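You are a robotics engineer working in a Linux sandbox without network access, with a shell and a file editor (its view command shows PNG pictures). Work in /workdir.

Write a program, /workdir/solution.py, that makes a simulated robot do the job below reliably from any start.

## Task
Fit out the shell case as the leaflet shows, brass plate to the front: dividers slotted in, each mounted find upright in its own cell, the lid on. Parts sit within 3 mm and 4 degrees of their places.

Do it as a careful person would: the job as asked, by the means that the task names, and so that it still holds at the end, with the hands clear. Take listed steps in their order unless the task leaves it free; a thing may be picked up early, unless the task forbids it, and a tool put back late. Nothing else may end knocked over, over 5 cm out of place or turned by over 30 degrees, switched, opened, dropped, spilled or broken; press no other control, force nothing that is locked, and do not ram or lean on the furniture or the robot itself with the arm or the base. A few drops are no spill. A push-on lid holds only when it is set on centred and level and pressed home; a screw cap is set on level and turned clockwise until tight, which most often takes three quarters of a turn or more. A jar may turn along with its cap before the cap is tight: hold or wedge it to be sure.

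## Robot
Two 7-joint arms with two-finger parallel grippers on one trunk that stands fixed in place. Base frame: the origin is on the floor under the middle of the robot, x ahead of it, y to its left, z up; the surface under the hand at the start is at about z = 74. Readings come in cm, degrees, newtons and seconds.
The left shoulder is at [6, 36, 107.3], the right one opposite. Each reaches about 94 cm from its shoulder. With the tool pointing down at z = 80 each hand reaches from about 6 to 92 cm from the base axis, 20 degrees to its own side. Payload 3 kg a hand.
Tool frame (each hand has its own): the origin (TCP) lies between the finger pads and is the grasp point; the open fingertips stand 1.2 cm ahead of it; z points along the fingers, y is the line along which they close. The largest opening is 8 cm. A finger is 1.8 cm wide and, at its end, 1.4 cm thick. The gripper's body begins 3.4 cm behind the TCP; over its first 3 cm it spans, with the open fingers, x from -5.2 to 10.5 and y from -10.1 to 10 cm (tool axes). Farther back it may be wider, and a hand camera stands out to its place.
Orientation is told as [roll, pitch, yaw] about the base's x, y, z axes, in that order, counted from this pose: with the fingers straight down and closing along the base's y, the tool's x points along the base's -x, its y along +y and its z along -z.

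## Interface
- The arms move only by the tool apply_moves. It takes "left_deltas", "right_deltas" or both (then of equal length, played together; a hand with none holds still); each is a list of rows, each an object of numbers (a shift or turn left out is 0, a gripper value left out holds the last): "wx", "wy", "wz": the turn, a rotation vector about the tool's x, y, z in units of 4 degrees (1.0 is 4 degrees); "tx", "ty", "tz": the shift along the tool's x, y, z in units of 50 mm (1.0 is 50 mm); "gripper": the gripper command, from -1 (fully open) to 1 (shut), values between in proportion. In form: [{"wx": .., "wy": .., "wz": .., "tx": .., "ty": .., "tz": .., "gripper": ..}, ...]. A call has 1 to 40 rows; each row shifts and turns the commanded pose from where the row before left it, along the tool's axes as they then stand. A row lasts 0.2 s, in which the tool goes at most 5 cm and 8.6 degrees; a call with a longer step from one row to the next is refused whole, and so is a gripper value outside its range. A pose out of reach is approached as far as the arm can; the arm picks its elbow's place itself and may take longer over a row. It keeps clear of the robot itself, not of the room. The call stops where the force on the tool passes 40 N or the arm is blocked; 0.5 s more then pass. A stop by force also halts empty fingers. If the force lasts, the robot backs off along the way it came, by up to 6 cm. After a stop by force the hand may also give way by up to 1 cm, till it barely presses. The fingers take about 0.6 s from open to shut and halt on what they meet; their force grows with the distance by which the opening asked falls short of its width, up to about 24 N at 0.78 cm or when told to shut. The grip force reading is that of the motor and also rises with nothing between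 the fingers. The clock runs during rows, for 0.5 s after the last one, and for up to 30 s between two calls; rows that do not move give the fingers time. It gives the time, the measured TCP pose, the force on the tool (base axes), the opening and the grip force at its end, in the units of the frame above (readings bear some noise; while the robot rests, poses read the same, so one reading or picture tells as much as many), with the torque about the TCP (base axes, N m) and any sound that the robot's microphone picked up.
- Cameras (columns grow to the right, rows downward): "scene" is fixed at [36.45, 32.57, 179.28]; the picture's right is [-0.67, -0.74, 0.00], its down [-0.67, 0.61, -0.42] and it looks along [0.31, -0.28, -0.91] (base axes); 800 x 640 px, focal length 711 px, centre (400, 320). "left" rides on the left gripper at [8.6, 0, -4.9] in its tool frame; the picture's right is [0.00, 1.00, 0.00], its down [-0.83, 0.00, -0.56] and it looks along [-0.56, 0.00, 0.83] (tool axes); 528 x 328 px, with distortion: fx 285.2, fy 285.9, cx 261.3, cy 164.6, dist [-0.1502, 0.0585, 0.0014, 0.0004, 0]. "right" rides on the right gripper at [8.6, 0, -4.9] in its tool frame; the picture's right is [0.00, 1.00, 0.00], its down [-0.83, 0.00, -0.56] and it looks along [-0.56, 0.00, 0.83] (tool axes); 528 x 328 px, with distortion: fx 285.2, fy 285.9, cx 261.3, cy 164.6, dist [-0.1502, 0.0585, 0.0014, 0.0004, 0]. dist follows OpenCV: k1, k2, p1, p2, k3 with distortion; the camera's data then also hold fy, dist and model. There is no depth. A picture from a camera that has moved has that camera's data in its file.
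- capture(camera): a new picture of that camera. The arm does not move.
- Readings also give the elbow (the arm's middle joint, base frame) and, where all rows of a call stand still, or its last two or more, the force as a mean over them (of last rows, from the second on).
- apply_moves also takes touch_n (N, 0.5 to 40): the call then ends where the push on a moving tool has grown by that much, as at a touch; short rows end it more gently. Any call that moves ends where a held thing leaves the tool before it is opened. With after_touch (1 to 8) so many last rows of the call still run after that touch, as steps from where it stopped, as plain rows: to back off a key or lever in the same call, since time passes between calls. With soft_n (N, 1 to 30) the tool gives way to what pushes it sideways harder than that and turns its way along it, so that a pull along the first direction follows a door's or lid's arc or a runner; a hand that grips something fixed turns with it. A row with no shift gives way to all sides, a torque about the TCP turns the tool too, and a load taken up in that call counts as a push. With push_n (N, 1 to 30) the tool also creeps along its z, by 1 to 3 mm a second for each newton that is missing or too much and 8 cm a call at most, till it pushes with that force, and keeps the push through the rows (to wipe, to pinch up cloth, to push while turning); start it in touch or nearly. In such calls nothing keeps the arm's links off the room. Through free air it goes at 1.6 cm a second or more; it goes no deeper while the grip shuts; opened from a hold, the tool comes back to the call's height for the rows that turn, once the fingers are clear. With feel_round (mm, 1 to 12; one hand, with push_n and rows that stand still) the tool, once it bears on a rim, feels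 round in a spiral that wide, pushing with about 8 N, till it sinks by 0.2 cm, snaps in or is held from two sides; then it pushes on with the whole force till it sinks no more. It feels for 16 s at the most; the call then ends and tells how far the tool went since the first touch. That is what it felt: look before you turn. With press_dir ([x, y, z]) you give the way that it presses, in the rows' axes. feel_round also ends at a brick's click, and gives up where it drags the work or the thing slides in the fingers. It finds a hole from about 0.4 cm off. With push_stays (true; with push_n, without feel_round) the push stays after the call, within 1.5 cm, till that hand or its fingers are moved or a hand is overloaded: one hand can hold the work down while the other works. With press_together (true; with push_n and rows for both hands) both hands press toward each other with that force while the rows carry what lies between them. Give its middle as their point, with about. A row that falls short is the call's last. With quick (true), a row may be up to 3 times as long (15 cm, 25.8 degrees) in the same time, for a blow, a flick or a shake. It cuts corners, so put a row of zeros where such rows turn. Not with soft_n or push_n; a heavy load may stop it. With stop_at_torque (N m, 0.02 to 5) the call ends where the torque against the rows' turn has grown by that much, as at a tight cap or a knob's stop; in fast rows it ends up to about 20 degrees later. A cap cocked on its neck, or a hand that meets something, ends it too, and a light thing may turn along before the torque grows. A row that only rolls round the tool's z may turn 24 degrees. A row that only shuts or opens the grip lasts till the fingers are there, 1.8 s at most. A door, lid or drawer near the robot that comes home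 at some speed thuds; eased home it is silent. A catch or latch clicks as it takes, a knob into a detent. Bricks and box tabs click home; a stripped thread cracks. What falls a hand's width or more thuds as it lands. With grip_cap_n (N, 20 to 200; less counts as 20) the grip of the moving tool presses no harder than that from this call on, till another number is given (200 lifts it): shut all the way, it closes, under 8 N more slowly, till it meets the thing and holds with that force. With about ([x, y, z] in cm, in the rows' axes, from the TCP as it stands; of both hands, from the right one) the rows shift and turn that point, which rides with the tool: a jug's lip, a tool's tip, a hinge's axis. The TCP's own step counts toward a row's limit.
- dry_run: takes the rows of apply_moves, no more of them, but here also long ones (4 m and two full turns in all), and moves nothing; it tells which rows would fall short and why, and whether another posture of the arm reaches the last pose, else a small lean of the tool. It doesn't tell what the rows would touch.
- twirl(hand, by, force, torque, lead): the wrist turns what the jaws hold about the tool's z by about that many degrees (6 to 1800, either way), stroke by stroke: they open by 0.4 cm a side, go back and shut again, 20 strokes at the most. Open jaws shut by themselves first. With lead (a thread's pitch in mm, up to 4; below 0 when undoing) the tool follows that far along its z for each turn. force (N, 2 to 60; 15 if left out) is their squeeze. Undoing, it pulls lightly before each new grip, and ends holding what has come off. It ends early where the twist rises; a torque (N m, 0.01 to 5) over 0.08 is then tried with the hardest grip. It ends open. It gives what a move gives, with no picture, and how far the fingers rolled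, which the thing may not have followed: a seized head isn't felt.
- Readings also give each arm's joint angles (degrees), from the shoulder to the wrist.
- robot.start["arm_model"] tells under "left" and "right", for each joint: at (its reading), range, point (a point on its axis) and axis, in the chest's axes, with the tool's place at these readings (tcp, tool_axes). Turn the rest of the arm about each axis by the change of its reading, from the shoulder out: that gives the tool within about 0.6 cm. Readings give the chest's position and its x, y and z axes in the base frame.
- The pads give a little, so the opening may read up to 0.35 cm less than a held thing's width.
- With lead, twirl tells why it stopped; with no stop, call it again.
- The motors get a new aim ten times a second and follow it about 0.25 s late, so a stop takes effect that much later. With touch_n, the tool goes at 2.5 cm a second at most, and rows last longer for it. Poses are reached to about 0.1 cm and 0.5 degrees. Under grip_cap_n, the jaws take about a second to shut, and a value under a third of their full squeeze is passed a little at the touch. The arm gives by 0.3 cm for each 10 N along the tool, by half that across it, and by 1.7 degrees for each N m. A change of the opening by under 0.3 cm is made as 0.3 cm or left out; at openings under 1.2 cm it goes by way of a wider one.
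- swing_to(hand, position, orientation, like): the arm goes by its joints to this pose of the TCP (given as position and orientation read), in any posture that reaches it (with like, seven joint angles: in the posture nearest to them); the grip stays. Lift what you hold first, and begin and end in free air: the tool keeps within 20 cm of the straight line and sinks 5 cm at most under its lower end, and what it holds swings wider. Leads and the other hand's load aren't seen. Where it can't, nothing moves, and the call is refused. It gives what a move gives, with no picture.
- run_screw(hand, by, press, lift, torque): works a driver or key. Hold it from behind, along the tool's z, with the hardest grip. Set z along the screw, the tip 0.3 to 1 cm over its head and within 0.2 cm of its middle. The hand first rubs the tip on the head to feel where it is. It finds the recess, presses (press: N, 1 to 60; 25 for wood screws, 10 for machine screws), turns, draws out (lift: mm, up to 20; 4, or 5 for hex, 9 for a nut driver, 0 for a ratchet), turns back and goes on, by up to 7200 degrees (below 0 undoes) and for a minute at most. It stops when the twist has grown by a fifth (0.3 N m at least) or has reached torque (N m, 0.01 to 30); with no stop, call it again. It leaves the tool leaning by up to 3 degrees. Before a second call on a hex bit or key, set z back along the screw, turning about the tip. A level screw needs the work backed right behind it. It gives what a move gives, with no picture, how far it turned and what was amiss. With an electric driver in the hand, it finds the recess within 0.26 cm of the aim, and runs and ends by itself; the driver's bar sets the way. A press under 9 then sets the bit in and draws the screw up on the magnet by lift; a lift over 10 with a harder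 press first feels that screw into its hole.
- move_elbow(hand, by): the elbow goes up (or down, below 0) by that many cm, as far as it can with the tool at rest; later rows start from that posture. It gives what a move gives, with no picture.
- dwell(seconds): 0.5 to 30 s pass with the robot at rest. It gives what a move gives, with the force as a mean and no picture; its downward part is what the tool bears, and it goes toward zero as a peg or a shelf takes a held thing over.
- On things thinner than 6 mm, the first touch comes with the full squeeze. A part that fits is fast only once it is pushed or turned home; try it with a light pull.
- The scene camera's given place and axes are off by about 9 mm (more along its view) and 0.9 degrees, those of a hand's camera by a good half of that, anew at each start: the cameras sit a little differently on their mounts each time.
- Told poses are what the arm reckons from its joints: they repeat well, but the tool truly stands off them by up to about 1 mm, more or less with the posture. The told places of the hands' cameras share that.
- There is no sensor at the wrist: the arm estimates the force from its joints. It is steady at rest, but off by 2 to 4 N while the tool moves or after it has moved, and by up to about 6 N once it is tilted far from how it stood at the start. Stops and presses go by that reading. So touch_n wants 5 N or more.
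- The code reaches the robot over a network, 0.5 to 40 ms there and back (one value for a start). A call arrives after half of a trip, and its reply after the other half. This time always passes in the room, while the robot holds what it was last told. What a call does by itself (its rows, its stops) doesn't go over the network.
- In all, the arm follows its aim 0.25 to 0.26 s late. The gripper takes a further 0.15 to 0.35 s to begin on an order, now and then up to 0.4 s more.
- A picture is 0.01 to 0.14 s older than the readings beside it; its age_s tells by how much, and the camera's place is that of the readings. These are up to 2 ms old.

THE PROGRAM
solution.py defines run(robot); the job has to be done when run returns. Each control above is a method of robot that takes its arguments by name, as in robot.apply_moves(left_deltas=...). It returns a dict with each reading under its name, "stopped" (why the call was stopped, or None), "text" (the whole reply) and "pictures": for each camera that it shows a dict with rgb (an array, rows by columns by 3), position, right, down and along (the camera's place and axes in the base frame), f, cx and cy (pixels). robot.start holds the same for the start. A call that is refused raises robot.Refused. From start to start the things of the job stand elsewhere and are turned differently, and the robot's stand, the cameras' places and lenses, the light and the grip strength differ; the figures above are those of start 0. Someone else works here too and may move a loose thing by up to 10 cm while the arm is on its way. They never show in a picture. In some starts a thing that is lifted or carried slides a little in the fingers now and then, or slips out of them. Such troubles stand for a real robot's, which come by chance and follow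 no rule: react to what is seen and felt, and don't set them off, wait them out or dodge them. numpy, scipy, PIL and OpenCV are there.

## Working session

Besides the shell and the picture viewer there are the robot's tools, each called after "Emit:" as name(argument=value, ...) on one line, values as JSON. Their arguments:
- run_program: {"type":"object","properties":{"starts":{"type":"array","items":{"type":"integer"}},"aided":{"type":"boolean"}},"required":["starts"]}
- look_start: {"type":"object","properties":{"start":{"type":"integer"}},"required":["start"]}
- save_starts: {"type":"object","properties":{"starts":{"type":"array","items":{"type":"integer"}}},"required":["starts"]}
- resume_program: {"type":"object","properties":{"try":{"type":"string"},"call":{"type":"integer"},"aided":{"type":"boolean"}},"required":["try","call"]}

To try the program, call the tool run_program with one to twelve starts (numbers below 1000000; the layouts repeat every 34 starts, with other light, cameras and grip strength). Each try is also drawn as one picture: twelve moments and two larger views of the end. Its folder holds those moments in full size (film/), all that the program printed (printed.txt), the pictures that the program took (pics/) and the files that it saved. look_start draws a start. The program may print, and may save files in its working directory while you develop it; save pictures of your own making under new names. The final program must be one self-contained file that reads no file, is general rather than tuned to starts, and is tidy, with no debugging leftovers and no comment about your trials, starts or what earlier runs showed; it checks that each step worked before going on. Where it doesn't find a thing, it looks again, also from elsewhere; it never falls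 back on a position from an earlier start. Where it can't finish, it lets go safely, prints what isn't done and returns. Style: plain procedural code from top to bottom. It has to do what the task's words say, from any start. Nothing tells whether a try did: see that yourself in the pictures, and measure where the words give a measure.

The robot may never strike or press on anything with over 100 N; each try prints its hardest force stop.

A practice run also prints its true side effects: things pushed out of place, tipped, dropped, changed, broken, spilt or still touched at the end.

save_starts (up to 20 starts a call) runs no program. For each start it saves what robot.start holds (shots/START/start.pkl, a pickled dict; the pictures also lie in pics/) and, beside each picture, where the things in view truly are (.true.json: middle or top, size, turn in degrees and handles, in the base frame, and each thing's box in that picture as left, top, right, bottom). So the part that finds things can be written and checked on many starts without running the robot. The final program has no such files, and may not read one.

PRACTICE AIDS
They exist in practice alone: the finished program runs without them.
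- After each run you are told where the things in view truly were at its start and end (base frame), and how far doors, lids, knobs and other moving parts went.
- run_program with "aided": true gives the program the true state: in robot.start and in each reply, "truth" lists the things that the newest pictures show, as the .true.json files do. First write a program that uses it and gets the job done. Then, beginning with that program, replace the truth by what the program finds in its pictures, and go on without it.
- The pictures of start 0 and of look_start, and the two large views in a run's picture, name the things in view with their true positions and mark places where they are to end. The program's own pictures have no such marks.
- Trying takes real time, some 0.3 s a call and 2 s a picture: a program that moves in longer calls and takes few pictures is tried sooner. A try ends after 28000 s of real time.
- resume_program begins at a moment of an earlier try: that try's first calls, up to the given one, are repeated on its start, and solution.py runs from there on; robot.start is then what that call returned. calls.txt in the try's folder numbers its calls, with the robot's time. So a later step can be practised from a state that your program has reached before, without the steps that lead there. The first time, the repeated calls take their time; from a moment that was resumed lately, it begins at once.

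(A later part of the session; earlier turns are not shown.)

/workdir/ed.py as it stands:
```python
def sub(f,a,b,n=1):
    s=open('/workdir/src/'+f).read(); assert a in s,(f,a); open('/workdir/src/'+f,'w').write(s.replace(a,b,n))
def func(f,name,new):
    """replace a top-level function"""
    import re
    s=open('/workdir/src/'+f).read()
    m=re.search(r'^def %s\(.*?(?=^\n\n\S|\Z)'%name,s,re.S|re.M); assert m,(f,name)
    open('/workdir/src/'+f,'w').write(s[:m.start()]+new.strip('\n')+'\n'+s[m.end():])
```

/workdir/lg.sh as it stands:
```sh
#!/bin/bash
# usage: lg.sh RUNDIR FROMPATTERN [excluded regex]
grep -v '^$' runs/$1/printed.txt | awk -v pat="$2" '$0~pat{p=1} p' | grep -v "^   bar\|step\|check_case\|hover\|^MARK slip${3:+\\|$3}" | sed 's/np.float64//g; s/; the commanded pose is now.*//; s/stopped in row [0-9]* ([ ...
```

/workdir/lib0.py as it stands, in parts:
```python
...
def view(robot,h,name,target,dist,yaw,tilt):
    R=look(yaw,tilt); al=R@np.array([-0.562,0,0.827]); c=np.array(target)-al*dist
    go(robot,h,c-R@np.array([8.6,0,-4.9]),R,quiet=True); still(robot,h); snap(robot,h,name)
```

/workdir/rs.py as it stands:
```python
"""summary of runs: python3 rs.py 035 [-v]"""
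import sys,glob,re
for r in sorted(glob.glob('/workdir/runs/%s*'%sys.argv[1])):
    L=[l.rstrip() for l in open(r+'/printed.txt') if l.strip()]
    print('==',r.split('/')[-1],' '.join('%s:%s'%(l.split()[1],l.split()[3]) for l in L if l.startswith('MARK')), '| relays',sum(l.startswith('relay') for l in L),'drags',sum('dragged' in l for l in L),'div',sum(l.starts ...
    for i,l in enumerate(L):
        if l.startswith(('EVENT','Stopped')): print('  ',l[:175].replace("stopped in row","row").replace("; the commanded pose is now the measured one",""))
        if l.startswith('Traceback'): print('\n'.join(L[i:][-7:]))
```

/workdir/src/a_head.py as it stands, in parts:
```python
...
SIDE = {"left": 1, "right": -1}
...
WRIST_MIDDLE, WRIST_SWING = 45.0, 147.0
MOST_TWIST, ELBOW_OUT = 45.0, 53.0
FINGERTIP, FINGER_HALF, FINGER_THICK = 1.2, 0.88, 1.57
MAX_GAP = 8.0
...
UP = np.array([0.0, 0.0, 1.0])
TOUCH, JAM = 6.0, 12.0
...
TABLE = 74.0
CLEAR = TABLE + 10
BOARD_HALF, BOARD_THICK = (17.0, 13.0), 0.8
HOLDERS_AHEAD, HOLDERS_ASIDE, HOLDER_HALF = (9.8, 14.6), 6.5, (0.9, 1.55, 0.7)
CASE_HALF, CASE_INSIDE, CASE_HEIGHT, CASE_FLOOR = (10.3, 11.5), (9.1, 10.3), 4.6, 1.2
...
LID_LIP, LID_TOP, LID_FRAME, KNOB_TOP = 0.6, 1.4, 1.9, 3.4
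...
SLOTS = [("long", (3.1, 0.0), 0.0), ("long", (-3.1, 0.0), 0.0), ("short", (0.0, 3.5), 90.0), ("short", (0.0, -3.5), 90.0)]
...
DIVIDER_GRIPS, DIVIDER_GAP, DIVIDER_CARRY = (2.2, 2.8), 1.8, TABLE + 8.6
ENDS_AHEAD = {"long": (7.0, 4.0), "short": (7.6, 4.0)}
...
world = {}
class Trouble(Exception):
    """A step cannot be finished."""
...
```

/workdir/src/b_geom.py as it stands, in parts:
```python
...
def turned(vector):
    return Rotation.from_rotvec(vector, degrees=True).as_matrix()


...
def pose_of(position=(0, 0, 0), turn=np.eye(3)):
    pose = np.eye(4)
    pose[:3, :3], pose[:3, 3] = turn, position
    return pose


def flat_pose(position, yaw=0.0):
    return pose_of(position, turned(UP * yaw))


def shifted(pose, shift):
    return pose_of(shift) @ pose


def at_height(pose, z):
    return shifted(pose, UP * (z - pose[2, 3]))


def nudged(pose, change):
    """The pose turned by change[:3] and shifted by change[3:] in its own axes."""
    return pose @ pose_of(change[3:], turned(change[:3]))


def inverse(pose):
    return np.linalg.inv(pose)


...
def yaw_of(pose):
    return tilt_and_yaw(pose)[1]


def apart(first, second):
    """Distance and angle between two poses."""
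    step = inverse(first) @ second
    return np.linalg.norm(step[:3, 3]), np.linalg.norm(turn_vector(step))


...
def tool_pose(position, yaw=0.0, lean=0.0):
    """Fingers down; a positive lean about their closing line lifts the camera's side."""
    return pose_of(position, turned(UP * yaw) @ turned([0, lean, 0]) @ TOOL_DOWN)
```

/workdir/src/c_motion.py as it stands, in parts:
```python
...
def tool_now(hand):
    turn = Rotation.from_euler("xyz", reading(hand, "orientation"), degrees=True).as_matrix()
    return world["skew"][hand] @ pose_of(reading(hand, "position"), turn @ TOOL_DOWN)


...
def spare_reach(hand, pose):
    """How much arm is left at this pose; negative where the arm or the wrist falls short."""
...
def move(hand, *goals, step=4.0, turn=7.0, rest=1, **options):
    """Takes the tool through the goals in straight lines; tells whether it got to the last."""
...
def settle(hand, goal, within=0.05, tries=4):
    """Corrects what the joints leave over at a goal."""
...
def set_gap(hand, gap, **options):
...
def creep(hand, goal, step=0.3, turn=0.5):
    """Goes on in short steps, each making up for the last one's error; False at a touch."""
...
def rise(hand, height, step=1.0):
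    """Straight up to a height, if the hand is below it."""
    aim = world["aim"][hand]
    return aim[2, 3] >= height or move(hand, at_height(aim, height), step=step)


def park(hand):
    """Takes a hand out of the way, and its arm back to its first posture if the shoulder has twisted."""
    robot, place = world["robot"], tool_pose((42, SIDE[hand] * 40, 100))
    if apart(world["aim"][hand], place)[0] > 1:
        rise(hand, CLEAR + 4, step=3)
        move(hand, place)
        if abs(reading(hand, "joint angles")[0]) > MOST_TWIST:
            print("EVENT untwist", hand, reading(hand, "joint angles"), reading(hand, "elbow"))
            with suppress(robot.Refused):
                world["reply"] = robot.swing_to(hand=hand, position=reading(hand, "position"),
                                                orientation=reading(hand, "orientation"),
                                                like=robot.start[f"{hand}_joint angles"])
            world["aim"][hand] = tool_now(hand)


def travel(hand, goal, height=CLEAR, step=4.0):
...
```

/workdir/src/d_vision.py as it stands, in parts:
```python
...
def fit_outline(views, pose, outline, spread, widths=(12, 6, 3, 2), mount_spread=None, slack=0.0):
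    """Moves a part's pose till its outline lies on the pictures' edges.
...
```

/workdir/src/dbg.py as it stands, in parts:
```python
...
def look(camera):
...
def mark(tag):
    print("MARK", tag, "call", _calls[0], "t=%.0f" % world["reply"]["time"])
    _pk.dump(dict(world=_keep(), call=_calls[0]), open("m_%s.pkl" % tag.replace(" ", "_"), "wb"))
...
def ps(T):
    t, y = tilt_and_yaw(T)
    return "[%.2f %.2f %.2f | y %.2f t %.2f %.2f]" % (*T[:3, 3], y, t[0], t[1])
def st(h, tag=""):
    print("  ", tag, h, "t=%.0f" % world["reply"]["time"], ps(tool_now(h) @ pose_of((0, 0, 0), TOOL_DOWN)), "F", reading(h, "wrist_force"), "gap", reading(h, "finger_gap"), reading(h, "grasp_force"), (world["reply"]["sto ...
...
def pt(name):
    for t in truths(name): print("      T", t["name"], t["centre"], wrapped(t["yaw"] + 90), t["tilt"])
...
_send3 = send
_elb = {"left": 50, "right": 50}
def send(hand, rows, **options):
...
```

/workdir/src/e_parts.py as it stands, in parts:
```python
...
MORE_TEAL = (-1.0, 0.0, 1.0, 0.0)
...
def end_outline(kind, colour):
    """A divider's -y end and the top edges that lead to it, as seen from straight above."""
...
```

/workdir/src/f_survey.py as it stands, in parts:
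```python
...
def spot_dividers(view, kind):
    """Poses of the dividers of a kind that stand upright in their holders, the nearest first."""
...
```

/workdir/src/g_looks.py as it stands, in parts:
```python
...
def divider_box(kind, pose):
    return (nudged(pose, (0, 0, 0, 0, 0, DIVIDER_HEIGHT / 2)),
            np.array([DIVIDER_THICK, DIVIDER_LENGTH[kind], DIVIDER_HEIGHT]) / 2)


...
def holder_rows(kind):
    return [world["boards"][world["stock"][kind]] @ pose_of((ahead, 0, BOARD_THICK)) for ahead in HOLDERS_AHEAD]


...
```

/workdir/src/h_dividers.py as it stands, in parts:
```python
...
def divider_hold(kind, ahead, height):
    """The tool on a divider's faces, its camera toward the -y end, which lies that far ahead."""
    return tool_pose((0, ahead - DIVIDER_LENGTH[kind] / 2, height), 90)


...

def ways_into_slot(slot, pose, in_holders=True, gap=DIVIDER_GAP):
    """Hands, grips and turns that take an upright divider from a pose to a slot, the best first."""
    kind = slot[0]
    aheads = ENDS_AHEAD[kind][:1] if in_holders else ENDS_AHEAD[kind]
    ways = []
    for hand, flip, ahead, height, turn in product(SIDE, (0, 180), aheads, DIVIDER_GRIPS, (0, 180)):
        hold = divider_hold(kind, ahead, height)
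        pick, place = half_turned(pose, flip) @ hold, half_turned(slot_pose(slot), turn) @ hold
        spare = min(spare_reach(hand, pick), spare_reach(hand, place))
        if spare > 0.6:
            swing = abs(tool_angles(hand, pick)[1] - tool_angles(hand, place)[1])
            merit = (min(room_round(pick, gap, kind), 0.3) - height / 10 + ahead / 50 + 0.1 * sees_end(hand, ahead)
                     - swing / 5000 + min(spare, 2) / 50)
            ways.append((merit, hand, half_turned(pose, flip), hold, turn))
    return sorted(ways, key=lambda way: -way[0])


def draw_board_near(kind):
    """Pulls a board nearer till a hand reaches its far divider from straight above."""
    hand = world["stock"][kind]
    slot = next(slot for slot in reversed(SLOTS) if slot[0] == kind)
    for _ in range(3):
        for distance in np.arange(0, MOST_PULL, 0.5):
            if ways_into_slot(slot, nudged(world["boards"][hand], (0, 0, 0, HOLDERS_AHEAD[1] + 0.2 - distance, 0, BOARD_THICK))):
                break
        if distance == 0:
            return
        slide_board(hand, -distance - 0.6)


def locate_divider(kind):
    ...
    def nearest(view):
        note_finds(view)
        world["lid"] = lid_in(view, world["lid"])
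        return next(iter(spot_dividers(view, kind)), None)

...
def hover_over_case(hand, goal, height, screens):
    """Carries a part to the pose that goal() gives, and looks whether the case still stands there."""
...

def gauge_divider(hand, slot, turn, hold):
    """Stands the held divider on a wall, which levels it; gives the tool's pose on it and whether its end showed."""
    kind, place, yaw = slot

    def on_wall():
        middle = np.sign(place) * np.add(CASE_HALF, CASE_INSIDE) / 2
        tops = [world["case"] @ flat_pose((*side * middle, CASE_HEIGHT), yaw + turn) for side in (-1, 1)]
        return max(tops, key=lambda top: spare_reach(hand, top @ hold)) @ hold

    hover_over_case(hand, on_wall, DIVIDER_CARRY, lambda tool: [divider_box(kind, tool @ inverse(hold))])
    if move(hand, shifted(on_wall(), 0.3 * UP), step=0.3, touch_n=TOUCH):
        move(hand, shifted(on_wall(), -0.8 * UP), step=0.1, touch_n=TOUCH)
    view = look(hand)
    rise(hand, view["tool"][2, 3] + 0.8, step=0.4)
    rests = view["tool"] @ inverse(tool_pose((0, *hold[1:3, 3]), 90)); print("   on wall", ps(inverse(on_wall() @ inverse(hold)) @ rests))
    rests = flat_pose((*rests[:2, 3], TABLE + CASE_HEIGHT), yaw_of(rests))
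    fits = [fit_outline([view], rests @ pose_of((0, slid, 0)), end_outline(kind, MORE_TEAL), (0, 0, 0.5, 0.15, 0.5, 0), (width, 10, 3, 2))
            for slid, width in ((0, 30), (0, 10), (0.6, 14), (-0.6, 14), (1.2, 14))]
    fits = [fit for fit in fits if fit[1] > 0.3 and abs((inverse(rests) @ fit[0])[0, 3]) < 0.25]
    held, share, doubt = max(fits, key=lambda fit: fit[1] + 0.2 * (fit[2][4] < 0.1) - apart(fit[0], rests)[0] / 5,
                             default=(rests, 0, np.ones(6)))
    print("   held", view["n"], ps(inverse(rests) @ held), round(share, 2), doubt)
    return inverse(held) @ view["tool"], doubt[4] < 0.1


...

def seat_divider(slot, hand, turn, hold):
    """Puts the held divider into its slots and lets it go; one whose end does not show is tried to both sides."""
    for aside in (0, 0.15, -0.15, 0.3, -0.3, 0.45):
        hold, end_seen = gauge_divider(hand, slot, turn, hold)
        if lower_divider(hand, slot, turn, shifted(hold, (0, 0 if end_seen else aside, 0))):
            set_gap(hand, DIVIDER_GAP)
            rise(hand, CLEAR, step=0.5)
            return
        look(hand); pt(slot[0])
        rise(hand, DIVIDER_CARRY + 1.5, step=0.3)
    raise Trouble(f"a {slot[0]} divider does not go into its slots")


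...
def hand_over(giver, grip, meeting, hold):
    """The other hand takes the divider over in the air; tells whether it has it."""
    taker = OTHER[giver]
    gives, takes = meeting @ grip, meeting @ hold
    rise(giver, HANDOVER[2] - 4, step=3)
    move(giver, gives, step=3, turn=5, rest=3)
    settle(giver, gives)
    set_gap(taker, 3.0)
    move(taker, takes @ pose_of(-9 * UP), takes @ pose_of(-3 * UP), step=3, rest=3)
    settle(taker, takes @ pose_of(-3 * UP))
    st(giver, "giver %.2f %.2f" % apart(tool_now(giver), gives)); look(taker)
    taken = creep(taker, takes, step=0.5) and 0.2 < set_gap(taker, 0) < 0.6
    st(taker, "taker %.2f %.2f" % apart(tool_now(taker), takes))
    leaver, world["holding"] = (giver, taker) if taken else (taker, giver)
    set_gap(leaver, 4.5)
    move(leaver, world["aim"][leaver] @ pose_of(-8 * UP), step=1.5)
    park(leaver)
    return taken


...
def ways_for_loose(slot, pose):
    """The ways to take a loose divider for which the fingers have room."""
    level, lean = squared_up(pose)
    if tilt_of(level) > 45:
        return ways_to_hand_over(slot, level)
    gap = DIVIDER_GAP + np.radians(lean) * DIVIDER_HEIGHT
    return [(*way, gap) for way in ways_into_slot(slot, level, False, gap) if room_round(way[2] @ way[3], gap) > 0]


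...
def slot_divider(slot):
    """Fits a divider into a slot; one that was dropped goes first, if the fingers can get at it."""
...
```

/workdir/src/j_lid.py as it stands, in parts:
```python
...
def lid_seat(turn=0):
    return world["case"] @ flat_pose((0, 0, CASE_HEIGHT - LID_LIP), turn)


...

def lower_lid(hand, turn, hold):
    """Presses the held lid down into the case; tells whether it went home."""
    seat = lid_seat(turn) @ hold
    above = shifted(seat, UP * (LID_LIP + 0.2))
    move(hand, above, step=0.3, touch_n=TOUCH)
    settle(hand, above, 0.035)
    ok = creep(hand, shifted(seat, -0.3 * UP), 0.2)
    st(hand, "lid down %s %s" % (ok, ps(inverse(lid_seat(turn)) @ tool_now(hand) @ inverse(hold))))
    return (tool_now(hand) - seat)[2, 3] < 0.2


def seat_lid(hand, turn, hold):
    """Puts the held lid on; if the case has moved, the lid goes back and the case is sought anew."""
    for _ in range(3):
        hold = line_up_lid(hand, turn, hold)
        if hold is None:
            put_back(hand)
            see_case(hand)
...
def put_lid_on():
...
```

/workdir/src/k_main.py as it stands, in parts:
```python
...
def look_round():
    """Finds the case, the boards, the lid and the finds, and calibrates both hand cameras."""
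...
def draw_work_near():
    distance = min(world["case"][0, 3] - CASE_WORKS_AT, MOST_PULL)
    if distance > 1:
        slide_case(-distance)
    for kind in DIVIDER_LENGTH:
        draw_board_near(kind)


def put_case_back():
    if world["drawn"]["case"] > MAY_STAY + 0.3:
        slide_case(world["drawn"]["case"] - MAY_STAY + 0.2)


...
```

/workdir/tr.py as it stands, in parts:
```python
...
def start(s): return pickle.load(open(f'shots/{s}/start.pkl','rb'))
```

```bash
cd /workdir && python3 rs.py 047 | grep -v "injected\|EVENT slip" | cut -c1-200; grep -h "lid down" runs/047*/printed.txt | cut -c1-75; for s in 45 49; do echo == $s; W=140 ./lg.sh 047_start$s "^divider..'short" "^   score\|^   slot\|T short divider .8" | awk '/MARK slotted/{exit} {print}' | tail -32; done
```

```text
== 047_start40 looked:51 drawn:96 slip1:114 slip2:235 slip3:324 slip4:419 slotted:535 slip5:561 shut:590 end:592 | relays 1 drags 0 div 4 gauges 4 lid 1
   EVENT elbow left [21.91, 54.02, 129.41] [-68.6, 47.4, 97.1, 141.7, -14.6, 24.6, 34.7] [49.48, 5.37, 104.2]
   EVENT elbow left [-1.3, 56.8, 131.39] [-127.9, 48.7, 121.9, 154.1, -44.2, 65.2, 27.7] [42.05, 40.13, 99.89]
   EVENT untwist left [-127.9, 48.7, 121.9, 154.1, -44.2, 65.2, 27.7] [-1.3, 56.8, 131.39]
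   EVENT untwist right [122.9, 41.9, -128.6, 155.3, 37.0, 60.1, -34.9] [1.99, -18.0, 134.21]
   EVENT untwist right [-55.6, -40.5, 49.6, 155.3, 35.4, 59.4, -33.9] [1.91, -18.92, 134.8]
   EVENT untwist left [113.9, 50.4, -121.1, 154.4, 46.5, 66.3, -42.4] [3.71, 13.38, 130.7]
== 047_start41 looked:36 drawn:78 slip1:96 slip2:268 slip3:384 slip4:479 slotted:591 slip5:619 shut:650 end:651 | relays 0 drags 0 div 4 gauges 5 lid 1
   EVENT call 237 t=392 left [78.12 19.08 75.91 | y -85.87 t -0.26 12.01] gap 0.0 row 1 (left hand): the held thing left the tool; the commanded pose is now the measur
   EVENT elbow left [32.62, 52.22, 117.11] [-46.8, 71.2, 87.2, 105.8, -41.7, 46.6, -136.5] [66.41, 5.27, 104.14]
   EVENT untwist left [-136.6, 41.0, 129.9, 155.7, -36.2, 58.8, 21.9] [-1.79, 52.11, 134.61]
== 047_start44 looked:52 drawn:95 slip1:113 slip2:206 slip3:232 slip4:397 slip5:495 slotted:616 slip6:645 shut:680 end:681 | relays 1 drags 0 div 4 gauges 5 lid 1
   EVENT untwist right [-49.5, -37.7, 44.3, 156.4, 30.8, 56.3, -30.1] [0.91, -21.1, 135.89]
   EVENT call 204 t=356 left [84.56 33.80 81.59 | y -90.43 t 0.20 0.30] gap 0.0 row 4 (left hand): the held thing left the tool; the commanded pose is now the measured
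   EVENT elbow left [-1.99, 53.2, 133.9] [-135.0, 42.8, 127.8, 155.6, -38.0, 60.3, 22.9] [41.77, 40.16, 99.77]
   EVENT untwist left [-135.0, 42.8, 127.8, 155.6, -38.0, 60.3, 22.9] [-1.99, 53.2, 133.9]
   EVENT untwist left [132.7, 36.3, -138.0, 156.7, 28.7, 55.4, -28.3] [0.71, 22.1, 136.42]
   EVENT elbow left [3.22, 67.7, 114.7] [71.2, -82.3, -67.3, 151.2, -66.3, 93.5, 44.7] [41.92, 39.99, 99.9]
   EVENT untwist left [71.2, -82.3, -67.3, 151.2, -66.3, 93.5, 44.7] [3.22, 67.7, 114.7]
   EVENT untwist left [47.1, -44.5, -53.4, 155.3, -39.8, 61.5, 24.7] [-1.78, 54.19, 133.3]
== 047_start45 slip1:52 looked:85 drawn:129 slip2:147 slip3:265 slip4:377 slotted:634 slip5:663 shut:689 end:690 | relays 3 drags 0 div 3 gauges 8 lid 1
   EVENT call 49 t=82 right [58.28 -20.41 81.19 | y -72.94 t -0.11 0.70] gap 2.12 row 5 (right hand): the held thing left the tool; the commanded pose is now the measu
   EVENT untwist left [-140.2, 38.5, 133.3, 155.8, -32.5, 57.4, 18.9] [-1.89, 50.4, 135.5]
   EVENT untwist right [113.3, 51.9, -120.8, 154.4, 47.5, 67.4, -43.0] [3.71, -12.8, 130.09]
   EVENT untwist left [-138.7, 39.6, 131.8, 156.0, -33.8, 57.8, 20.5] [-1.91, 51.09, 135.11]
   Stopped: a short divider does not go into its slots
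== 047_start46 looked:65 drawn:109 slip1:127 slip2:217 slip3:307 slip4:402 slotted:524 slip5:553 shut:603 end:605 | relays 2 drags 0 div 4 gauges 4 lid 3
   EVENT untwist right [-47.7, -36.5, 42.3, 156.3, 28.8, 56.1, -28.5] [0.81, -22.01, 136.29]
   EVENT untwist left [119.7, 44.4, -125.9, 154.9, 39.8, 62.0, -37.4] [2.59, 16.5, 133.29]
== 047_start49 looked:40 drawn:84 slip1:98 slip2:253 slip3:374 slotted:558 slip4:587 shut:668 end:669 | relays 0 drags 0 div 16 gauges 2 lid 3
   EVENT elbow left [-1.8, 52.39, 134.5] [-136.1, 41.5, 129.5, 155.3, -35.9, 59.9, 21.8] [41.91, 39.94, 100.07]
   EVENT untwist left [-136.1, 41.5, 129.5, 155.3, -35.9, 59.9, 21.8] [-1.8, 52.39, 134.5]
   Stopped: a short divider does not go into its slots
   lid down False [0.04 -0.01 0.17 | y -0.01 t 0.12 0.00] left t=918 [69.88
   lid down False [0.03 0.03 0.08 | y -0.18 t 0.25 -0.11] left t=968 [69.98
   lid down False [0.03 0.06 0.05 | y 0.06 t 0.07 -0.21] left t=1083 [69.87
   lid down False [-0.08 -0.03 0.08 | y -0.11 t -0.20 0.06] left t=972 [70.
   lid down False [-0.02 0.04 0.43 | y -0.10 t 0.21 -0.10] left t=910 [74.9
   lid down False [-0.02 -0.04 0.40 | y 0.21 t 0.01 -0.11] left t=922 [74.9
   lid down False [0.01 -0.03 0.04 | y 0.00 t -0.12 -0.22] left t=934 [74.9
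   lid down False [0.02 0.06 0.25 | y -0.18 t 0.05 0.26] left t=1157 [70.19
   lid down False [0.06 0.04 0.39 | y 0.03 t -0.09 -0.20] left t=1170 [70.1
   lid down False [0.03 0.03 0.23 | y -0.09 t 0.28 -0.15] left t=1182 [70.1
== 45
divider ('short', (0.0, 3.5), 90.0) right merit 0.25 [79.60 -28.41 74.80 | y 0.25 t 0.00 0.00] 2.2 180
   gripped right t=601 [79.66 -30.26 76.98 | y 90.35 t 0.20 0.10] [-1.0, 1.5, -1.0] gap 0.32 43.2  
EVENT injected right [70.69 -20.12 82.63 | y 42.05 t 0.14 -0.01] gap 0.0
EVENT slip 4 view 57 [ 70.69 -20.12  82.63] short divider [75.0, -22.6, 76.1] y-30 t0; beige whelk [65.3, -20.7, 76.1] y46 t0
FALLEN 58 [75.23 -22.85 76.31 | y -30.52 t -11.43 -17.94]
      T short divider [75.0, -22.6, 76.1] -30.0 0
   ways [0.26, 0.25, 0.2, 0.19] tilt 21
   at fallen 0.07 right t=640 [74.10 -24.39 77.22 | y 59.35 t -6.95 -9.95] [0.5, 1.1, 0.9] gap 2.24 0.1  
   gripped right t=643 [74.10 -24.39 77.22 | y 59.35 t -6.95 -9.95] [0.4, 1.0, 0.8] gap 0.32 43.2  
   on wall [-0.02 0.01 0.26 | y 0.25 t -0.30 -0.00]
   held 62 [0.04 0.00 0.00 | y -0.04 t 0.00 0.00] 1.0 [0.   0.   0.12 0.02 0.5  0.  ]
      T short divider [65.1, 2.9, 78.6] -90.0 7
   on wall [-0.08 -0.00 0.77 | y 0.17 t -0.50 -0.20]
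   held 66 [0.01 0.00 0.00 | y -0.05 t 0.00 0.00] 0.6 [0.   0.   0.11 0.01 0.5  0.  ]
      T short divider [65.5, 3.0, 78.4] -90.0 9
   on wall [0.03 0.08 -0.22 | y -0.03 t -0.80 -0.20]
   held 70 [-0.01 0.00 0.00 | y 0.01 t 0.00 0.00] 0.51 [0.   0.   0.12 0.01 0.5  0.  ]
      T short divider [65.1, 2.9, 77.8] -90.0 3
   on wall [0.00 0.10 -0.36 | y 0.10 t -1.20 -0.10]
   held 74 [0.00 0.00 0.00 | y 0.04 t 0.00 0.00] 1.0 [0.   0.   0.1  0.01 0.5  0.  ]
      T short divider [65.7, 3.0, 78.6] -90.0 9
   on wall [-0.04 -0.21 0.96 | y -0.03 t -1.30 0.00]
   held 78 [-0.01 0.00 0.00 | y 0.09 t 0.00 0.00] 0.58 [0.   0.   0.12 0.01 0.5  0.  ]
      T short divider [65.2, 3.0, 78.6] -90.0 8
   on wall [0.06 -0.16 -0.41 | y -0.00 t -1.70 0.00]
   held 82 [0.02 0.00 0.00 | y -0.02 t 0.00 0.00] 0.65 [0.   0.   0.12 0.01 0.5  0.  ]
      T short divider [66.1, 2.9, 78.5] -91.0 9
Stopped: a short divider does not go into its slots
== 49
      T short divider [73.1, -6.8, 76.1] -33.0 0
   ways [] tilt 2
divider ('short', (0.0, 3.5), 90.0) right merit -1.15 [73.13 -6.83 74.80 | y -32.95 t 0.00 0.00] 2.2 180
FALLEN 99 [73.12 -6.87 76.09 | y -33.35 t 0.23 1.74]
      T short divider [73.1, -6.8, 76.1] -33.0 0
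   ways [] tilt 2
divider ('short', (0.0, 3.5), 90.0) right merit -1.14 [73.16 -6.82 74.80 | y -33.01 t 0.00 0.00] 2.2 180
FALLEN 104 [73.13 -6.87 76.04 | y -33.30 t 0.31 1.60]
      T short divider [73.1, -6.8, 76.1] -33.0 0
   ways [] tilt 2
divider ('short', (0.0, 3.5), 90.0) right merit -1.01 [73.16 -6.83 74.80 | y -32.97 t 0.00 0.00] 2.8 180
FALLEN 109 [73.13 -6.84 76.08 | y -33.29 t 0.21 1.59]
      T short divider [73.1, -6.8, 76.1] -33.0 0
   ways [] tilt 2
divider ('short', (0.0, 3.5), 90.0) right merit -1.01 [73.16 -6.83 74.80 | y -33.08 t 0.00 0.00] 2.8 180
FALLEN 114 [73.11 -6.85 76.09 | y -33.31 t 0.24 1.81]
      T short divider [73.1, -6.8, 76.1] -33.0 0
   ways [] tilt 2
divider ('short', (0.0, 3.5), 90.0) right merit -1.10 [73.17 -6.80 74.80 | y -33.03 t 0.00 0.00] 2.2 180
FALLEN 119 [73.13 -6.87 76.06 | y -33.33 t 0.14 1.38]
      T short divider [73.1, -6.8, 76.1] -33.0 0
   ways [] tilt 1
divider ('short', (0.0, 3.5), 90.0) right merit -1.05 [73.14 -6.82 74.80 | y -33.03 t 0.00 0.00] 2.2 180
FALLEN 124 [73.13 -6.85 76.08 | y -33.37 t 0.34 1.90]
      T short divider [73.1, -6.8, 76.1] -33.0 0
   ways [] tilt 2
divider ('short', (0.0, 3.5), 90.0) right merit -1.01 [73.17 -6.82 74.80 | y -33.02 t 0.00 0.00] 2.2 180
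FALLEN 129 [73.11 -6.87 76.10 | y -33.33 t -0.03 1.15]
      T short divider [73.1, -6.8, 76.1] -33.0 0
   ways [] tilt 1
divider ('short', (0.0, 3.5), 90.0) right merit -0.94 [73.14 -6.82 74.80 | y -33.05 t 0.00 0.00] 2.2 180
Stopped: a short divider does not go into its slots
```

```bash
cd /workdir && for s in 46 49; do echo == $s; grep -v '^$' runs/047_start$s/printed.txt | awk '/MARK slotted/{p=1} p' | grep -v "^MARK\|shoved\|case slid\|hover" | tail -n +6 | sed 's/stopped in row [0-9]* ([a-z]* hand): the force on the tool/STOP/; s/F \[/[/' | cut -c1-165 | head -30; done
```

```text
== 46
lid at [-5.66 16.41 -0.83 | y -0.53 t -10.38 -3.74]
      T glazed case lid [69.2, 21.5, 78.8] -1.0 11
   gripped left t=896 [69.08 21.79 80.17 | y -130.95 t 6.04 -18.50] [0.2, 1.4, 1.7] gap 1.73 39.2  
   held 85 [-0.10 -0.05 0.05 | y -0.09 t -0.08 -0.61] 0.78 [0.42 0.21 0.22 0.03 0.02 0.04]
      T glazed case lid [74.7, 4.9, 82.8] -1.0 0
   held 86 [-0.01 -0.04 -0.04 | y 0.15 t 0.12 0.03] 0.78 [0.34 0.2  0.19 0.02 0.02 0.03]
      T glazed case lid [74.9, 4.9, 80.9] -1.0 1
   check_case 86 [0.08 0.04 0.00 | y -0.11 t 0.00 0.00] 0.85
   lid down False [-0.02 0.04 0.43 | y -0.10 t 0.21 -0.10] left t=910 [74.94 4.94 81.47 | y -132.85 t 16.31 -14.48] [-1.3, 3.1, -0.6] gap 1.73 39.1 STOP changed  
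   held 87 [0.03 0.02 0.02 | y -0.00 t 0.07 -0.38] 0.79 [0.39 0.21 0.2  0.03 0.02 0.03]
      T glazed case lid [75.0, 4.9, 82.8] -1.0 0
   held 88 [-0.02 0.00 -0.00 | y 0.07 t 0.12 -0.10] 0.78 [0.36 0.21 0.19 0.02 0.02 0.03]
      T glazed case lid [74.9, 4.9, 80.9] -1.0 1
   check_case 88 [-0.01 0.01 0.00 | y -0.01 t 0.00 0.00] 0.86
   lid down False [-0.02 -0.04 0.40 | y 0.21 t 0.01 -0.11] left t=922 [74.94 4.86 81.42 | y -132.63 t 15.99 -13.94] [-1.5, 1.6, -0.2] gap 1.73 39.0 STOP changed  
   held 89 [0.03 0.03 0.02 | y -0.16 t -0.01 -0.32] 0.78 [0.41 0.23 0.2  0.03 0.02 0.04]
      T glazed case lid [74.9, 4.9, 82.8] -1.0 0
   held 90 [0.03 0.01 -0.04 | y -0.05 t -0.04 0.00] 0.81 [0.38 0.21 0.2  0.02 0.02 0.03]
      T glazed case lid [75.0, 4.8, 80.9] -1.0 1
   check_case 90 [0.05 0.01 0.00 | y 0.04 t 0.00 0.00] 0.86
   lid down False [0.01 -0.03 0.04 | y 0.00 t -0.12 -0.22] left t=934 [74.98 4.85 81.09 | y -132.61 t 15.91 -13.73] [0.0, 1.9, 1.0] gap 1.73 38.2 STOP changed  
lid at [-0.01 0.04 0.01 | y 0.04 t -0.03 -0.35]
EVENT untwist left [119.7, 44.4, -125.9, 154.9, 39.8, 62.0, -37.4] [2.59, 16.5, 133.29]
== 49
lid at [-2.17 15.11 -0.62 | y 1.04 t -12.38 -3.22]
      T glazed case lid [67.9, 29.9, 79.0] 1.0 13
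   gripped left t=1106 [67.99 30.18 80.36 | y -48.18 t 4.09 11.35] [2.6, 2.0, 2.9] gap 1.75 23.3  
   held 141 [0.05 0.17 -0.08 | y 0.34 t -0.39 1.46] 1.0 [0.76 0.23 0.4  0.03 0.04 0.05]
      T glazed case lid [70.3, 14.6, 82.8] 1.0 1
   held 142 [0.00 0.04 0.01 | y 0.28 t -0.47 -0.02] 1.0 [0.7  0.2  0.36 0.03 0.04 0.05]
      T glazed case lid [70.3, 14.4, 81.1] 0.0 1
   check_case 142 [-0.02 0.06 0.00 | y -0.04 t 0.00 0.00] 0.49
lid at [-2.24 15.12 -0.61 | y 1.24 t -12.10 -3.43]
      T glazed case lid [68.0, 30.0, 79.0] 1.0 13
   gripped left t=1141 [67.97 30.29 80.34 | y 46.92 t -28.40 11.64] [1.4, -1.9, 3.1] gap 1.75 22.8  
   held 146 [0.14 0.12 0.19 | y 0.08 t 0.09 0.19] 1.0 [0.38 0.36 0.23 0.05 0.06 0.1 ]
      T glazed case lid [70.3, 14.6, 82.8] 0.0 0
   held 147 [0.01 0.01 0.04 | y -0.06 t 0.03 0.00] 1.0 [0.37 0.36 0.23 0.04 0.05 0.1 ]
      T glazed case lid [70.1, 14.5, 80.7] 0.0 0
   check_case 147 [-0.07 0.00 0.00 | y 0.09 t 0.00 0.00] 0.68
   lid down False [0.02 0.06 0.25 | y -0.18 t 0.05 0.26] left t=1157 [70.19 14.48 81.07 | y 47.79 t -16.37 14.85] [1.5, 1.8, 0.5] gap 1.75 22.2 STOP changed  
   held 148 [0.02 -0.02 0.01 | y 0.22 t 0.15 -0.45] 1.0 [0.37 0.36 0.23 0.04 0.06 0.1 ]
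      T glazed case lid [70.1, 14.4, 82.8] 0.0 0
   held 149 [0.02 0.03 -0.01 | y -0.03 t 0.07 -0.07] 1.0 [0.37 0.35 0.23 0.04 0.06 0.1 ]
      T glazed case lid [70.1, 14.4, 80.8] 0.0 0
   check_case 149 [-0.02 -0.04 0.00 | y 0.07 t 0.00 0.00] 0.76
   lid down False [0.06 0.04 0.39 | y 0.03 t -0.09 -0.20] left t=1170 [70.16 14.43 81.22 | y 47.83 t -16.73 14.90] [2.7, -0.1, 0.3] gap 1.75 23.4 STOP changed  
   held 150 [0.00 -0.04 0.02 | y -0.07 t -0.28 0.20] 1.0 [0.67 0.58 0.4  0.06 0.13 0.15]
      T glazed case lid [70.1, 14.3, 82.8] 0.0 1
   held 151 [-0.01 -0.01 -0.02 | y 0.07 t -0.05 -0.01] 1.0 [0.67 0.58 0.39 0.06 0.12 0.15]
      T glazed case lid [70.0, 14.4, 80.8] 0.0 0
   check_case 151 [-0.03 -0.01 0.00 | y 0.06 t 0.00 0.00] 0.74
   lid down False [0.03 0.03 0.23 | y -0.09 t 0.28 -0.15] left t=1182 [70.10 14.42 81.05 | y 47.85 t -16.03 14.77] [0.8, 1.8, 1.6] gap 1.75 23.0 STOP changed  
lid at [-0.11 -0.08 0.03 | y -0.02 t -0.06 -0.17]
```

```bash
cd /workdir && python3 - <<'E'
from ed import *
sub('a_head.py','MOST_TWIST, ELBOW_OUT = 45.0, 53.0\n','ELBOW_OUT = 51.0\n')
func('c_motion.py','park','''
def park(hand):
    """Takes a hand out of the way, and its arm back to the posture that it began with."""
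    robot, place = world["robot"], (42.0, SIDE[hand] * 40.0, 100.0)
    if apart(world["aim"][hand], tool_pose(place))[0] > 2:
        rise(hand, CLEAR + 10, step=3)
        try:
            world["reply"] = robot.swing_to(hand=hand, position=list(place), orientation=[0, 0, 0],
                                            like=robot.start[f"{hand}_joint angles"])
            world["aim"][hand] = tool_now(hand)
            if world["reply"]["stopped"]: print("EVENT swing", hand, world["reply"]["stopped"])
        except robot.Refused as refusal:
            print("EVENT refused", hand, ps(tool_now(hand)), refusal)
            move(hand, tool_pose(place))
''')
sub('h_dividers.py','''    move(leaver, world["aim"][leaver] @ pose_of(-8 * UP), step=1.5)
''','''    back = world["aim"][leaver] @ pose_of(-8 * UP)
    move(leaver, back, step=1.5)
    move(leaver, shifted(back, (0, SIDE[leaver] * 20, 0)))
''')
sub('h_dividers.py','''def ways_into_slot(slot, pose, in_holders=True, gap=DIVIDER_GAP):''','''def ways_into_slot(slot, pose, gap=DIVIDER_GAP, choices=2):''')
sub('h_dividers.py','''    aheads = ENDS_AHEAD[kind][:1] if in_holders else ENDS_AHEAD[kind]
''','')
sub('h_dividers.py','product(SIDE, (0, 180), aheads, DIVIDER_GRIPS, (0, 180))','product(SIDE, (0, 180), ENDS_AHEAD[kind][:choices], DIVIDER_GRIPS, (0, 180))')
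sub('h_dividers.py','ways_into_slot(slot, level, False, gap)','ways_into_slot(slot, level, gap)')
sub('h_dividers.py','''            if ways_into_slot(slot, nudged(world["boards"][hand], (0, 0, 0, HOLDERS_AHEAD[1] + 0.2 - distance, 0, BOARD_THICK))):''',
'''            if ways_into_slot(slot, holder_rows(kind)[-1] @ pose_of((0.2 - distance, 0, 0)), choices=1):''')
sub('h_dividers.py','''        return next(iter(spot_dividers(view, kind)), None)''','''        return next((pose for pose in spot_dividers(view, kind)
                     if all(np.linalg.norm(pose[:3, 3] - point) > 2 for point in world["loose"][kind])), None)''')
func('h_dividers.py','gauge_divider','''
def divider_on_wall(view, kind, rough):
    """The pose of a divider that stands on a wall of the case, under the hand."""
    fits = [fit_outline([view], rough @ pose_of((0, slid, 0)), end_outline(kind, MORE_TEAL), (0, 0, 0.5, 0.15, 0.5, 0), (width, 10, 3, 2))
            for slid, width in ((0, 30), (0, 10), (0.6, 14), (-0.6, 14), (1.2, 14))]
    fits = [fit for fit in fits if fit[1] > 0.3 and abs((inverse(rough) @ fit[0])[0, 3]) < 0.4]
    pose, share, doubt = max(fits, key=lambda fit: fit[1] + 0.2 * (fit[2][4] < 0.1) - apart(fit[0], rough)[0] / 5, default=(rough, 0, np.ones(6)))
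    print("   held", view["n"], ps(inverse(rough) @ pose), round(share, 2), doubt)
    return pose


def gauge_divider(hand, slot, turn, hold, new_hold=None):
    """Stands the held divider on a wall, which levels it, and may grip it anew; gives the tool's pose on it."""
    kind, place, yaw = slot

    def on_wall():
        middle = np.sign(place) * np.add(CASE_HALF, CASE_INSIDE) / 2
        tops = [world["case"] @ flat_pose((*side * middle, CASE_HEIGHT), yaw + turn) for side in (-1, 1)]
        return max(tops, key=lambda top: spare_reach(hand, top @ hold)) @ hold

    hover_over_case(hand, on_wall, DIVIDER_CARRY, lambda tool: [divider_box(kind, tool @ inverse(hold))])
    if move(hand, shifted(on_wall(), 0.3 * UP), step=0.3, touch_n=TOUCH):
        move(hand, shifted(on_wall(), -1.2 * UP), step=0.1, touch_n=TOUCH)
    rough = tool_now(hand) @ inverse(tool_pose((0, *hold[1:3, 3]), 90)); print("   on wall", ps(inverse(on_wall() @ inverse(hold)) @ rough))
    pose = divider_on_wall(look(hand), kind, flat_pose((*rough[:2, 3], TABLE + CASE_HEIGHT), yaw_of(rough)))
    if new_hold is not None:
        set_gap(hand, DIVIDER_GAP)
        move(hand, pose @ divider_hold(kind, 6.0, new_hold[2, 3]), step=0.4, rest=3)
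        pose = divider_on_wall(look(hand), kind, pose)
        move(hand, pose @ new_hold, step=0.4)
        settle(hand, pose @ new_hold)
        set_gap(hand, 0); st(hand, "regripped")
    hold = inverse(pose) @ tool_now(hand)
    rise(hand, tool_now(hand)[2, 3] + 0.8, step=0.4)
    return tool_pose((0, *hold[1:3, 3]), 90) if new_hold is not None else hold
''')
func('h_dividers.py','seat_divider','''
def seat_divider(slot, hand, turn, first_hold):
    """Puts the held divider into its slots and lets it go."""
    hold = first_hold
    for attempt in range(5):
        hold = gauge_divider(hand, slot, turn, hold, first_hold if attempt else None)
        if lower_divider(hand, slot, turn, hold):
            set_gap(hand, DIVIDER_GAP)
            rise(hand, CLEAR, step=0.5)
            return
        look(hand); pt(slot[0])
        rise(hand, DIVIDER_CARRY + 1.5, step=0.3)
    raise Trouble(f"a {slot[0]} divider does not go into its slots")
''')
func('j_lid.py','lower_lid','''
def lower_lid(hand, turn, hold):
    """Presses the held lid down into the case, circling where it catches on the rim; tells whether it went home."""
    seat = lid_seat(turn) @ hold
    above = shifted(seat, UP * (LID_LIP + 0.2))
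    move(hand, above, step=0.3, touch_n=TOUCH)
    settle(hand, above, 0.035)
    for radius in (0, 0.1, 0.2):
        if radius:
            pressing = at_height(seat, tool_now(hand)[2, 3] - 0.15)
            move(hand, *[shifted(pressing, radius * turned(UP * 30 * k)[:, 0]) for k in range(13)], pressing, touch_n=JAM)
        ok = creep(hand, shifted(seat, -0.3 * UP), 0.2)
        st(hand, "lid down %s %s" % (radius, ps(inverse(lid_seat(turn)) @ tool_now(hand) @ inverse(hold))))
        if (tool_now(hand) - seat)[2, 3] < 0.22:
            return True
    return False
''')
E
sed -i 's/^_elb = {"left": 50, "right": 50}/_elb = {"left": 52, "right": 52}/' src/dbg.py
cat > e26.py <<'E'
_lower = lower_divider; _first = set()
def lower_divider(hand, slot, turn, hold):
    if slot not in _first and slot in (SLOTS[0], SLOTS[2], SLOTS[3]):
        _first.add(slot); hold = shifted(hold, (0, 0.5 * (-1) ** len(_first), 0))
    return _lower(hand, slot, turn, hold)
_lid = lower_lid
def lower_lid(hand, turn, hold):
    if "lid" not in _first:
        _first.add("lid"); hold = shifted(hold, (0.1, -0.1, 0))
    return _lid(hand, turn, hold)
def do_job():
    look_round(); mark("looked")
    draw_work_near(); mark("drawn")
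    for slot in SLOTS:
        slot_divider(slot)
    mark("slotted")
    put_case_back()
    put_lid_on(); mark("shut")
def put_work_back(): pass
E
./mk.sh e26.py full.py
```

```text
(no output)
```

Emit:
run_program(starts=[45,46,49], aided=true)

```text
start 45: the program ran to its end; ended at 916 s after 694 calls; force stops 0; side effects: case shell2 on the floor; picture: runs/048_start45/film.png
truly, at the start (base frame, cm): long divider middle [81.5, 28.2, 76.1], turned -87.0 degrees; short divider middle [82.6, -28.5, 76.1], turned -90.0 degrees; long divider middle [86.3, 28.5, 76.1], turned -87.0 degrees; short divider middle [87.4, -28.5, 76.1], turned -90.0 degrees; mounted pink scallop middle [68.3, -36.3, 75.8], turned -90.0 degrees; mounted green sea glass middle [54.9, -20.4, 75.4], turned -163.0 degrees; mounted white sand dollar middle [77.9, -31.0, 75.7], turned -128.0 degrees; mounted brown cockle middle [55.0, -42.6, 75.5], turned -33.0 degrees; mounted orange starfish middle [78.7, -15.7, 75.8], turned -160.0 degrees; mounted purple scallop middle [60.5, -34.4, 75.8], turned 112.0 degrees; mounted blue sea glass middle [77.2, -37.9, 75.6], turned -58.0 degrees; mounted beige whelk middle [68.3, -20.7, 76.1], turned -44.0 degrees; mounted yellow cockle middle [68.3, -28.5, 75.9], turned -113.0 degrees; glazed case lid middle [66.5, 25.3, 76.5], turned 168.0 degrees; shell case middle [73.8, -0.5, 76.3], turned -90.0 degrees; case lid board middle [71.8, 27.7, 74.8], turned -87.0 degrees
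truly, at the end (base frame, cm): long divider middle [70.6, -0.8, 76.5], turned 91.0 degrees; short divider middle [67.5, 2.7, 76.5], turned -179.0 degrees; long divider middle [64.4, -0.8, 76.5], turned -89.0 degrees; short divider middle [67.6, -4.3, 76.5], turned 1.0 degrees; mounted pink scallop middle [65.3, -36.3, 75.8], turned -90.0 degrees; mounted green sea glass middle [52.0, -10.5, 0.8], turned -63.0 degrees; mounted white sand dollar middle [74.9, -31.0, 75.7], turned -128.0 degrees; mounted brown cockle middle [53.1, -43.0, 75.5], turned 2.0 degrees; mounted orange starfish middle [75.7, -15.7, 75.8], turned -160.0 degrees; mounted purple scallop middle [57.5, -34.4, 75.8], turned 112.0 degrees; mounted blue sea glass middle [74.2, -37.9, 75.6], turned -57.0 degrees; mounted beige whelk middle [65.3, -20.7, 76.1], turned -44.0 degrees; mounted yellow cockle middle [65.3, -28.5, 75.9], turned -113.0 degrees; glazed case lid middle [67.5, -0.8, 79.7], turned 91.0 degrees; mounted shell board middle [69.8, -28.5, 74.8], turned -90.0 degrees; case lid board middle [70.2, 27.7, 74.8], turned -87.0 degrees

start 46: the program ran to its end; ended at 725 s after 505 calls; force stops 0; side effects: none; picture: runs/048_start46/film.png
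truly, at the start (base frame, cm): long divider middle [86.1, 34.6, 76.1], turned -92.0 degrees; short divider middle [87.6, -23.5, 76.1], turned -90.0 degrees; long divider middle [90.9, 34.4, 76.1], turned -92.0 degrees; short divider middle [92.4, -23.5, 76.1], turned -90.0 degrees; mounted pink scallop middle [73.3, -31.3, 75.8], turned -90.0 degrees; mounted green sea glass middle [63.2, -16.4, 75.6], turned 96.0 degrees; mounted white sand dollar middle [82.1, -21.4, 75.7], turned -54.0 degrees; mounted brown cockle middle [63.9, -37.6, 75.6], turned -87.0 degrees; mounted orange starfish middle [82.2, -13.2, 75.8], turned -140.0 degrees; mounted purple scallop middle [61.4, -26.5, 75.8], turned 0.0 degrees; mounted blue sea glass middle [80.8, -31.3, 75.6], turned -67.0 degrees; mounted beige whelk middle [75.4, -12.4, 76.1], turned -79.0 degrees; mounted yellow cockle middle [69.2, -21.6, 75.9], turned -4.0 degrees; glazed case lid middle [71.1, 35.2, 76.5], turned -92.0 degrees; shell case middle [78.8, 4.5, 76.3], turned -90.0 degrees
truly, at the end (base frame, cm): long divider middle [77.8, 4.3, 76.5], turned -90.0 degrees; short divider middle [74.7, 7.8, 76.5], turned 0.0 degrees; long divider middle [71.6, 4.3, 76.5], turned -90.0 degrees; short divider middle [74.7, 0.8, 76.5], turned 0.0 degrees; mounted pink scallop middle [64.7, -31.4, 75.8], turned -89.0 degrees; mounted green sea glass middle [54.5, -16.5, 75.6], turned 96.0 degrees; mounted white sand dollar middle [73.4, -21.4, 75.7], turned -54.0 degrees; mounted brown cockle middle [59.4, -38.9, 75.1], turned -2.0 degrees; mounted orange starfish middle [73.5, -13.2, 75.8], turned -140.0 degrees; mounted purple scallop middle [52.7, -26.7, 75.8], turned 0.0 degrees; mounted blue sea glass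 middle [72.2, -31.3, 75.6], turned -66.0 degrees; mounted beige whelk middle [66.7, -12.5, 76.1], turned -79.0 degrees; mounted yellow cockle middle [60.5, -21.7, 75.9], turned -4.0 degrees; glazed case lid middle [74.7, 4.3, 79.7], turned -90.0 degrees; case lid board middle [69.6, 35.1, 74.8], turned -92.0 degrees; mounted shell board middle [69.0, -23.6, 74.8], turned -90.0 degrees

start 49: the program ran to its end; ended at 377 s after 267 calls; force stops 0; side effects: none; picture: runs/048_start49/film.png
truly, at the start (base frame, cm): long divider middle [81.7, 44.7, 76.1], turned -89.0 degrees; short divider middle [82.6, -13.5, 76.1], turned -90.0 degrees; long divider middle [86.5, 44.8, 76.1], turned -89.0 degrees; short divider middle [87.4, -13.5, 76.1], turned -90.0 degrees; mounted pink scallop middle [64.0, -22.7, 75.8], turned -159.0 degrees; mounted green sea glass middle [57.3, -4.5, 75.6], turned 175.0 degrees; mounted white sand dollar middle [76.6, -14.5, 75.7], turned 1.0 degrees; mounted brown cockle middle [56.7, -19.8, 75.9], turned 94.0 degrees; mounted orange starfish middle [75.8, -5.7, 75.8], turned -113.0 degrees; mounted purple scallop middle [60.8, -13.5, 75.8], turned -44.0 degrees; mounted blue sea glass middle [71.2, -22.7, 75.6], turned 106.0 degrees; mounted beige whelk middle [68.3, -5.7, 76.1], turned -44.0 degrees; mounted yellow cockle middle [68.3, -13.5, 75.9], turned -113.0 degrees; glazed case lid middle [66.7, 44.6, 76.5], turned -89.0 degrees; shell case middle [73.8, 14.5, 76.3], turned -90.0 degrees; mounted shell board middle [72.8, -13.5, 74.8], turned -90.0 degrees
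truly, at the end (base frame, cm): long divider middle [54.0, 14.3, 78.2], turned -92.0 degrees; short divider middle [77.1, -13.5, 76.1], turned -90.0 degrees; long divider middle [84.7, 44.7, 76.1], turned -90.0 degrees; short divider middle [81.9, -13.5, 76.1], turned -90.0 degrees; mounted pink scallop middle [58.6, -22.8, 75.8], turned -159.0 degrees; mounted green sea glass middle [51.8, -4.6, 75.6], turned 175.0 degrees; mounted white sand dollar middle [71.1, -14.5, 75.7], turned 1.0 degrees; mounted brown cockle middle [51.3, -19.9, 75.9], turned 94.0 degrees; mounted orange starfish middle [70.3, -5.7, 75.8], turned -113.0 degrees; mounted purple scallop middle [55.3, -13.6, 75.8], turned -44.0 degrees; mounted blue sea glass middle [65.8, -22.7, 75.6], turned 106.0 degrees; mounted beige whelk middle [62.8, -5.7, 76.1], turned -44.0 degrees; mounted yellow cockle middle [62.8, -13.6, 75.9], turned -113.0 degrees; glazed case lid middle [64.9, 44.6, 76.5], turned -90.0 degrees; case lid board middle [70.1, 44.6, 74.8], turned -90.0 degrees; shell case middle [62.8, 13.6, 76.3], turned -91.0 degrees
```

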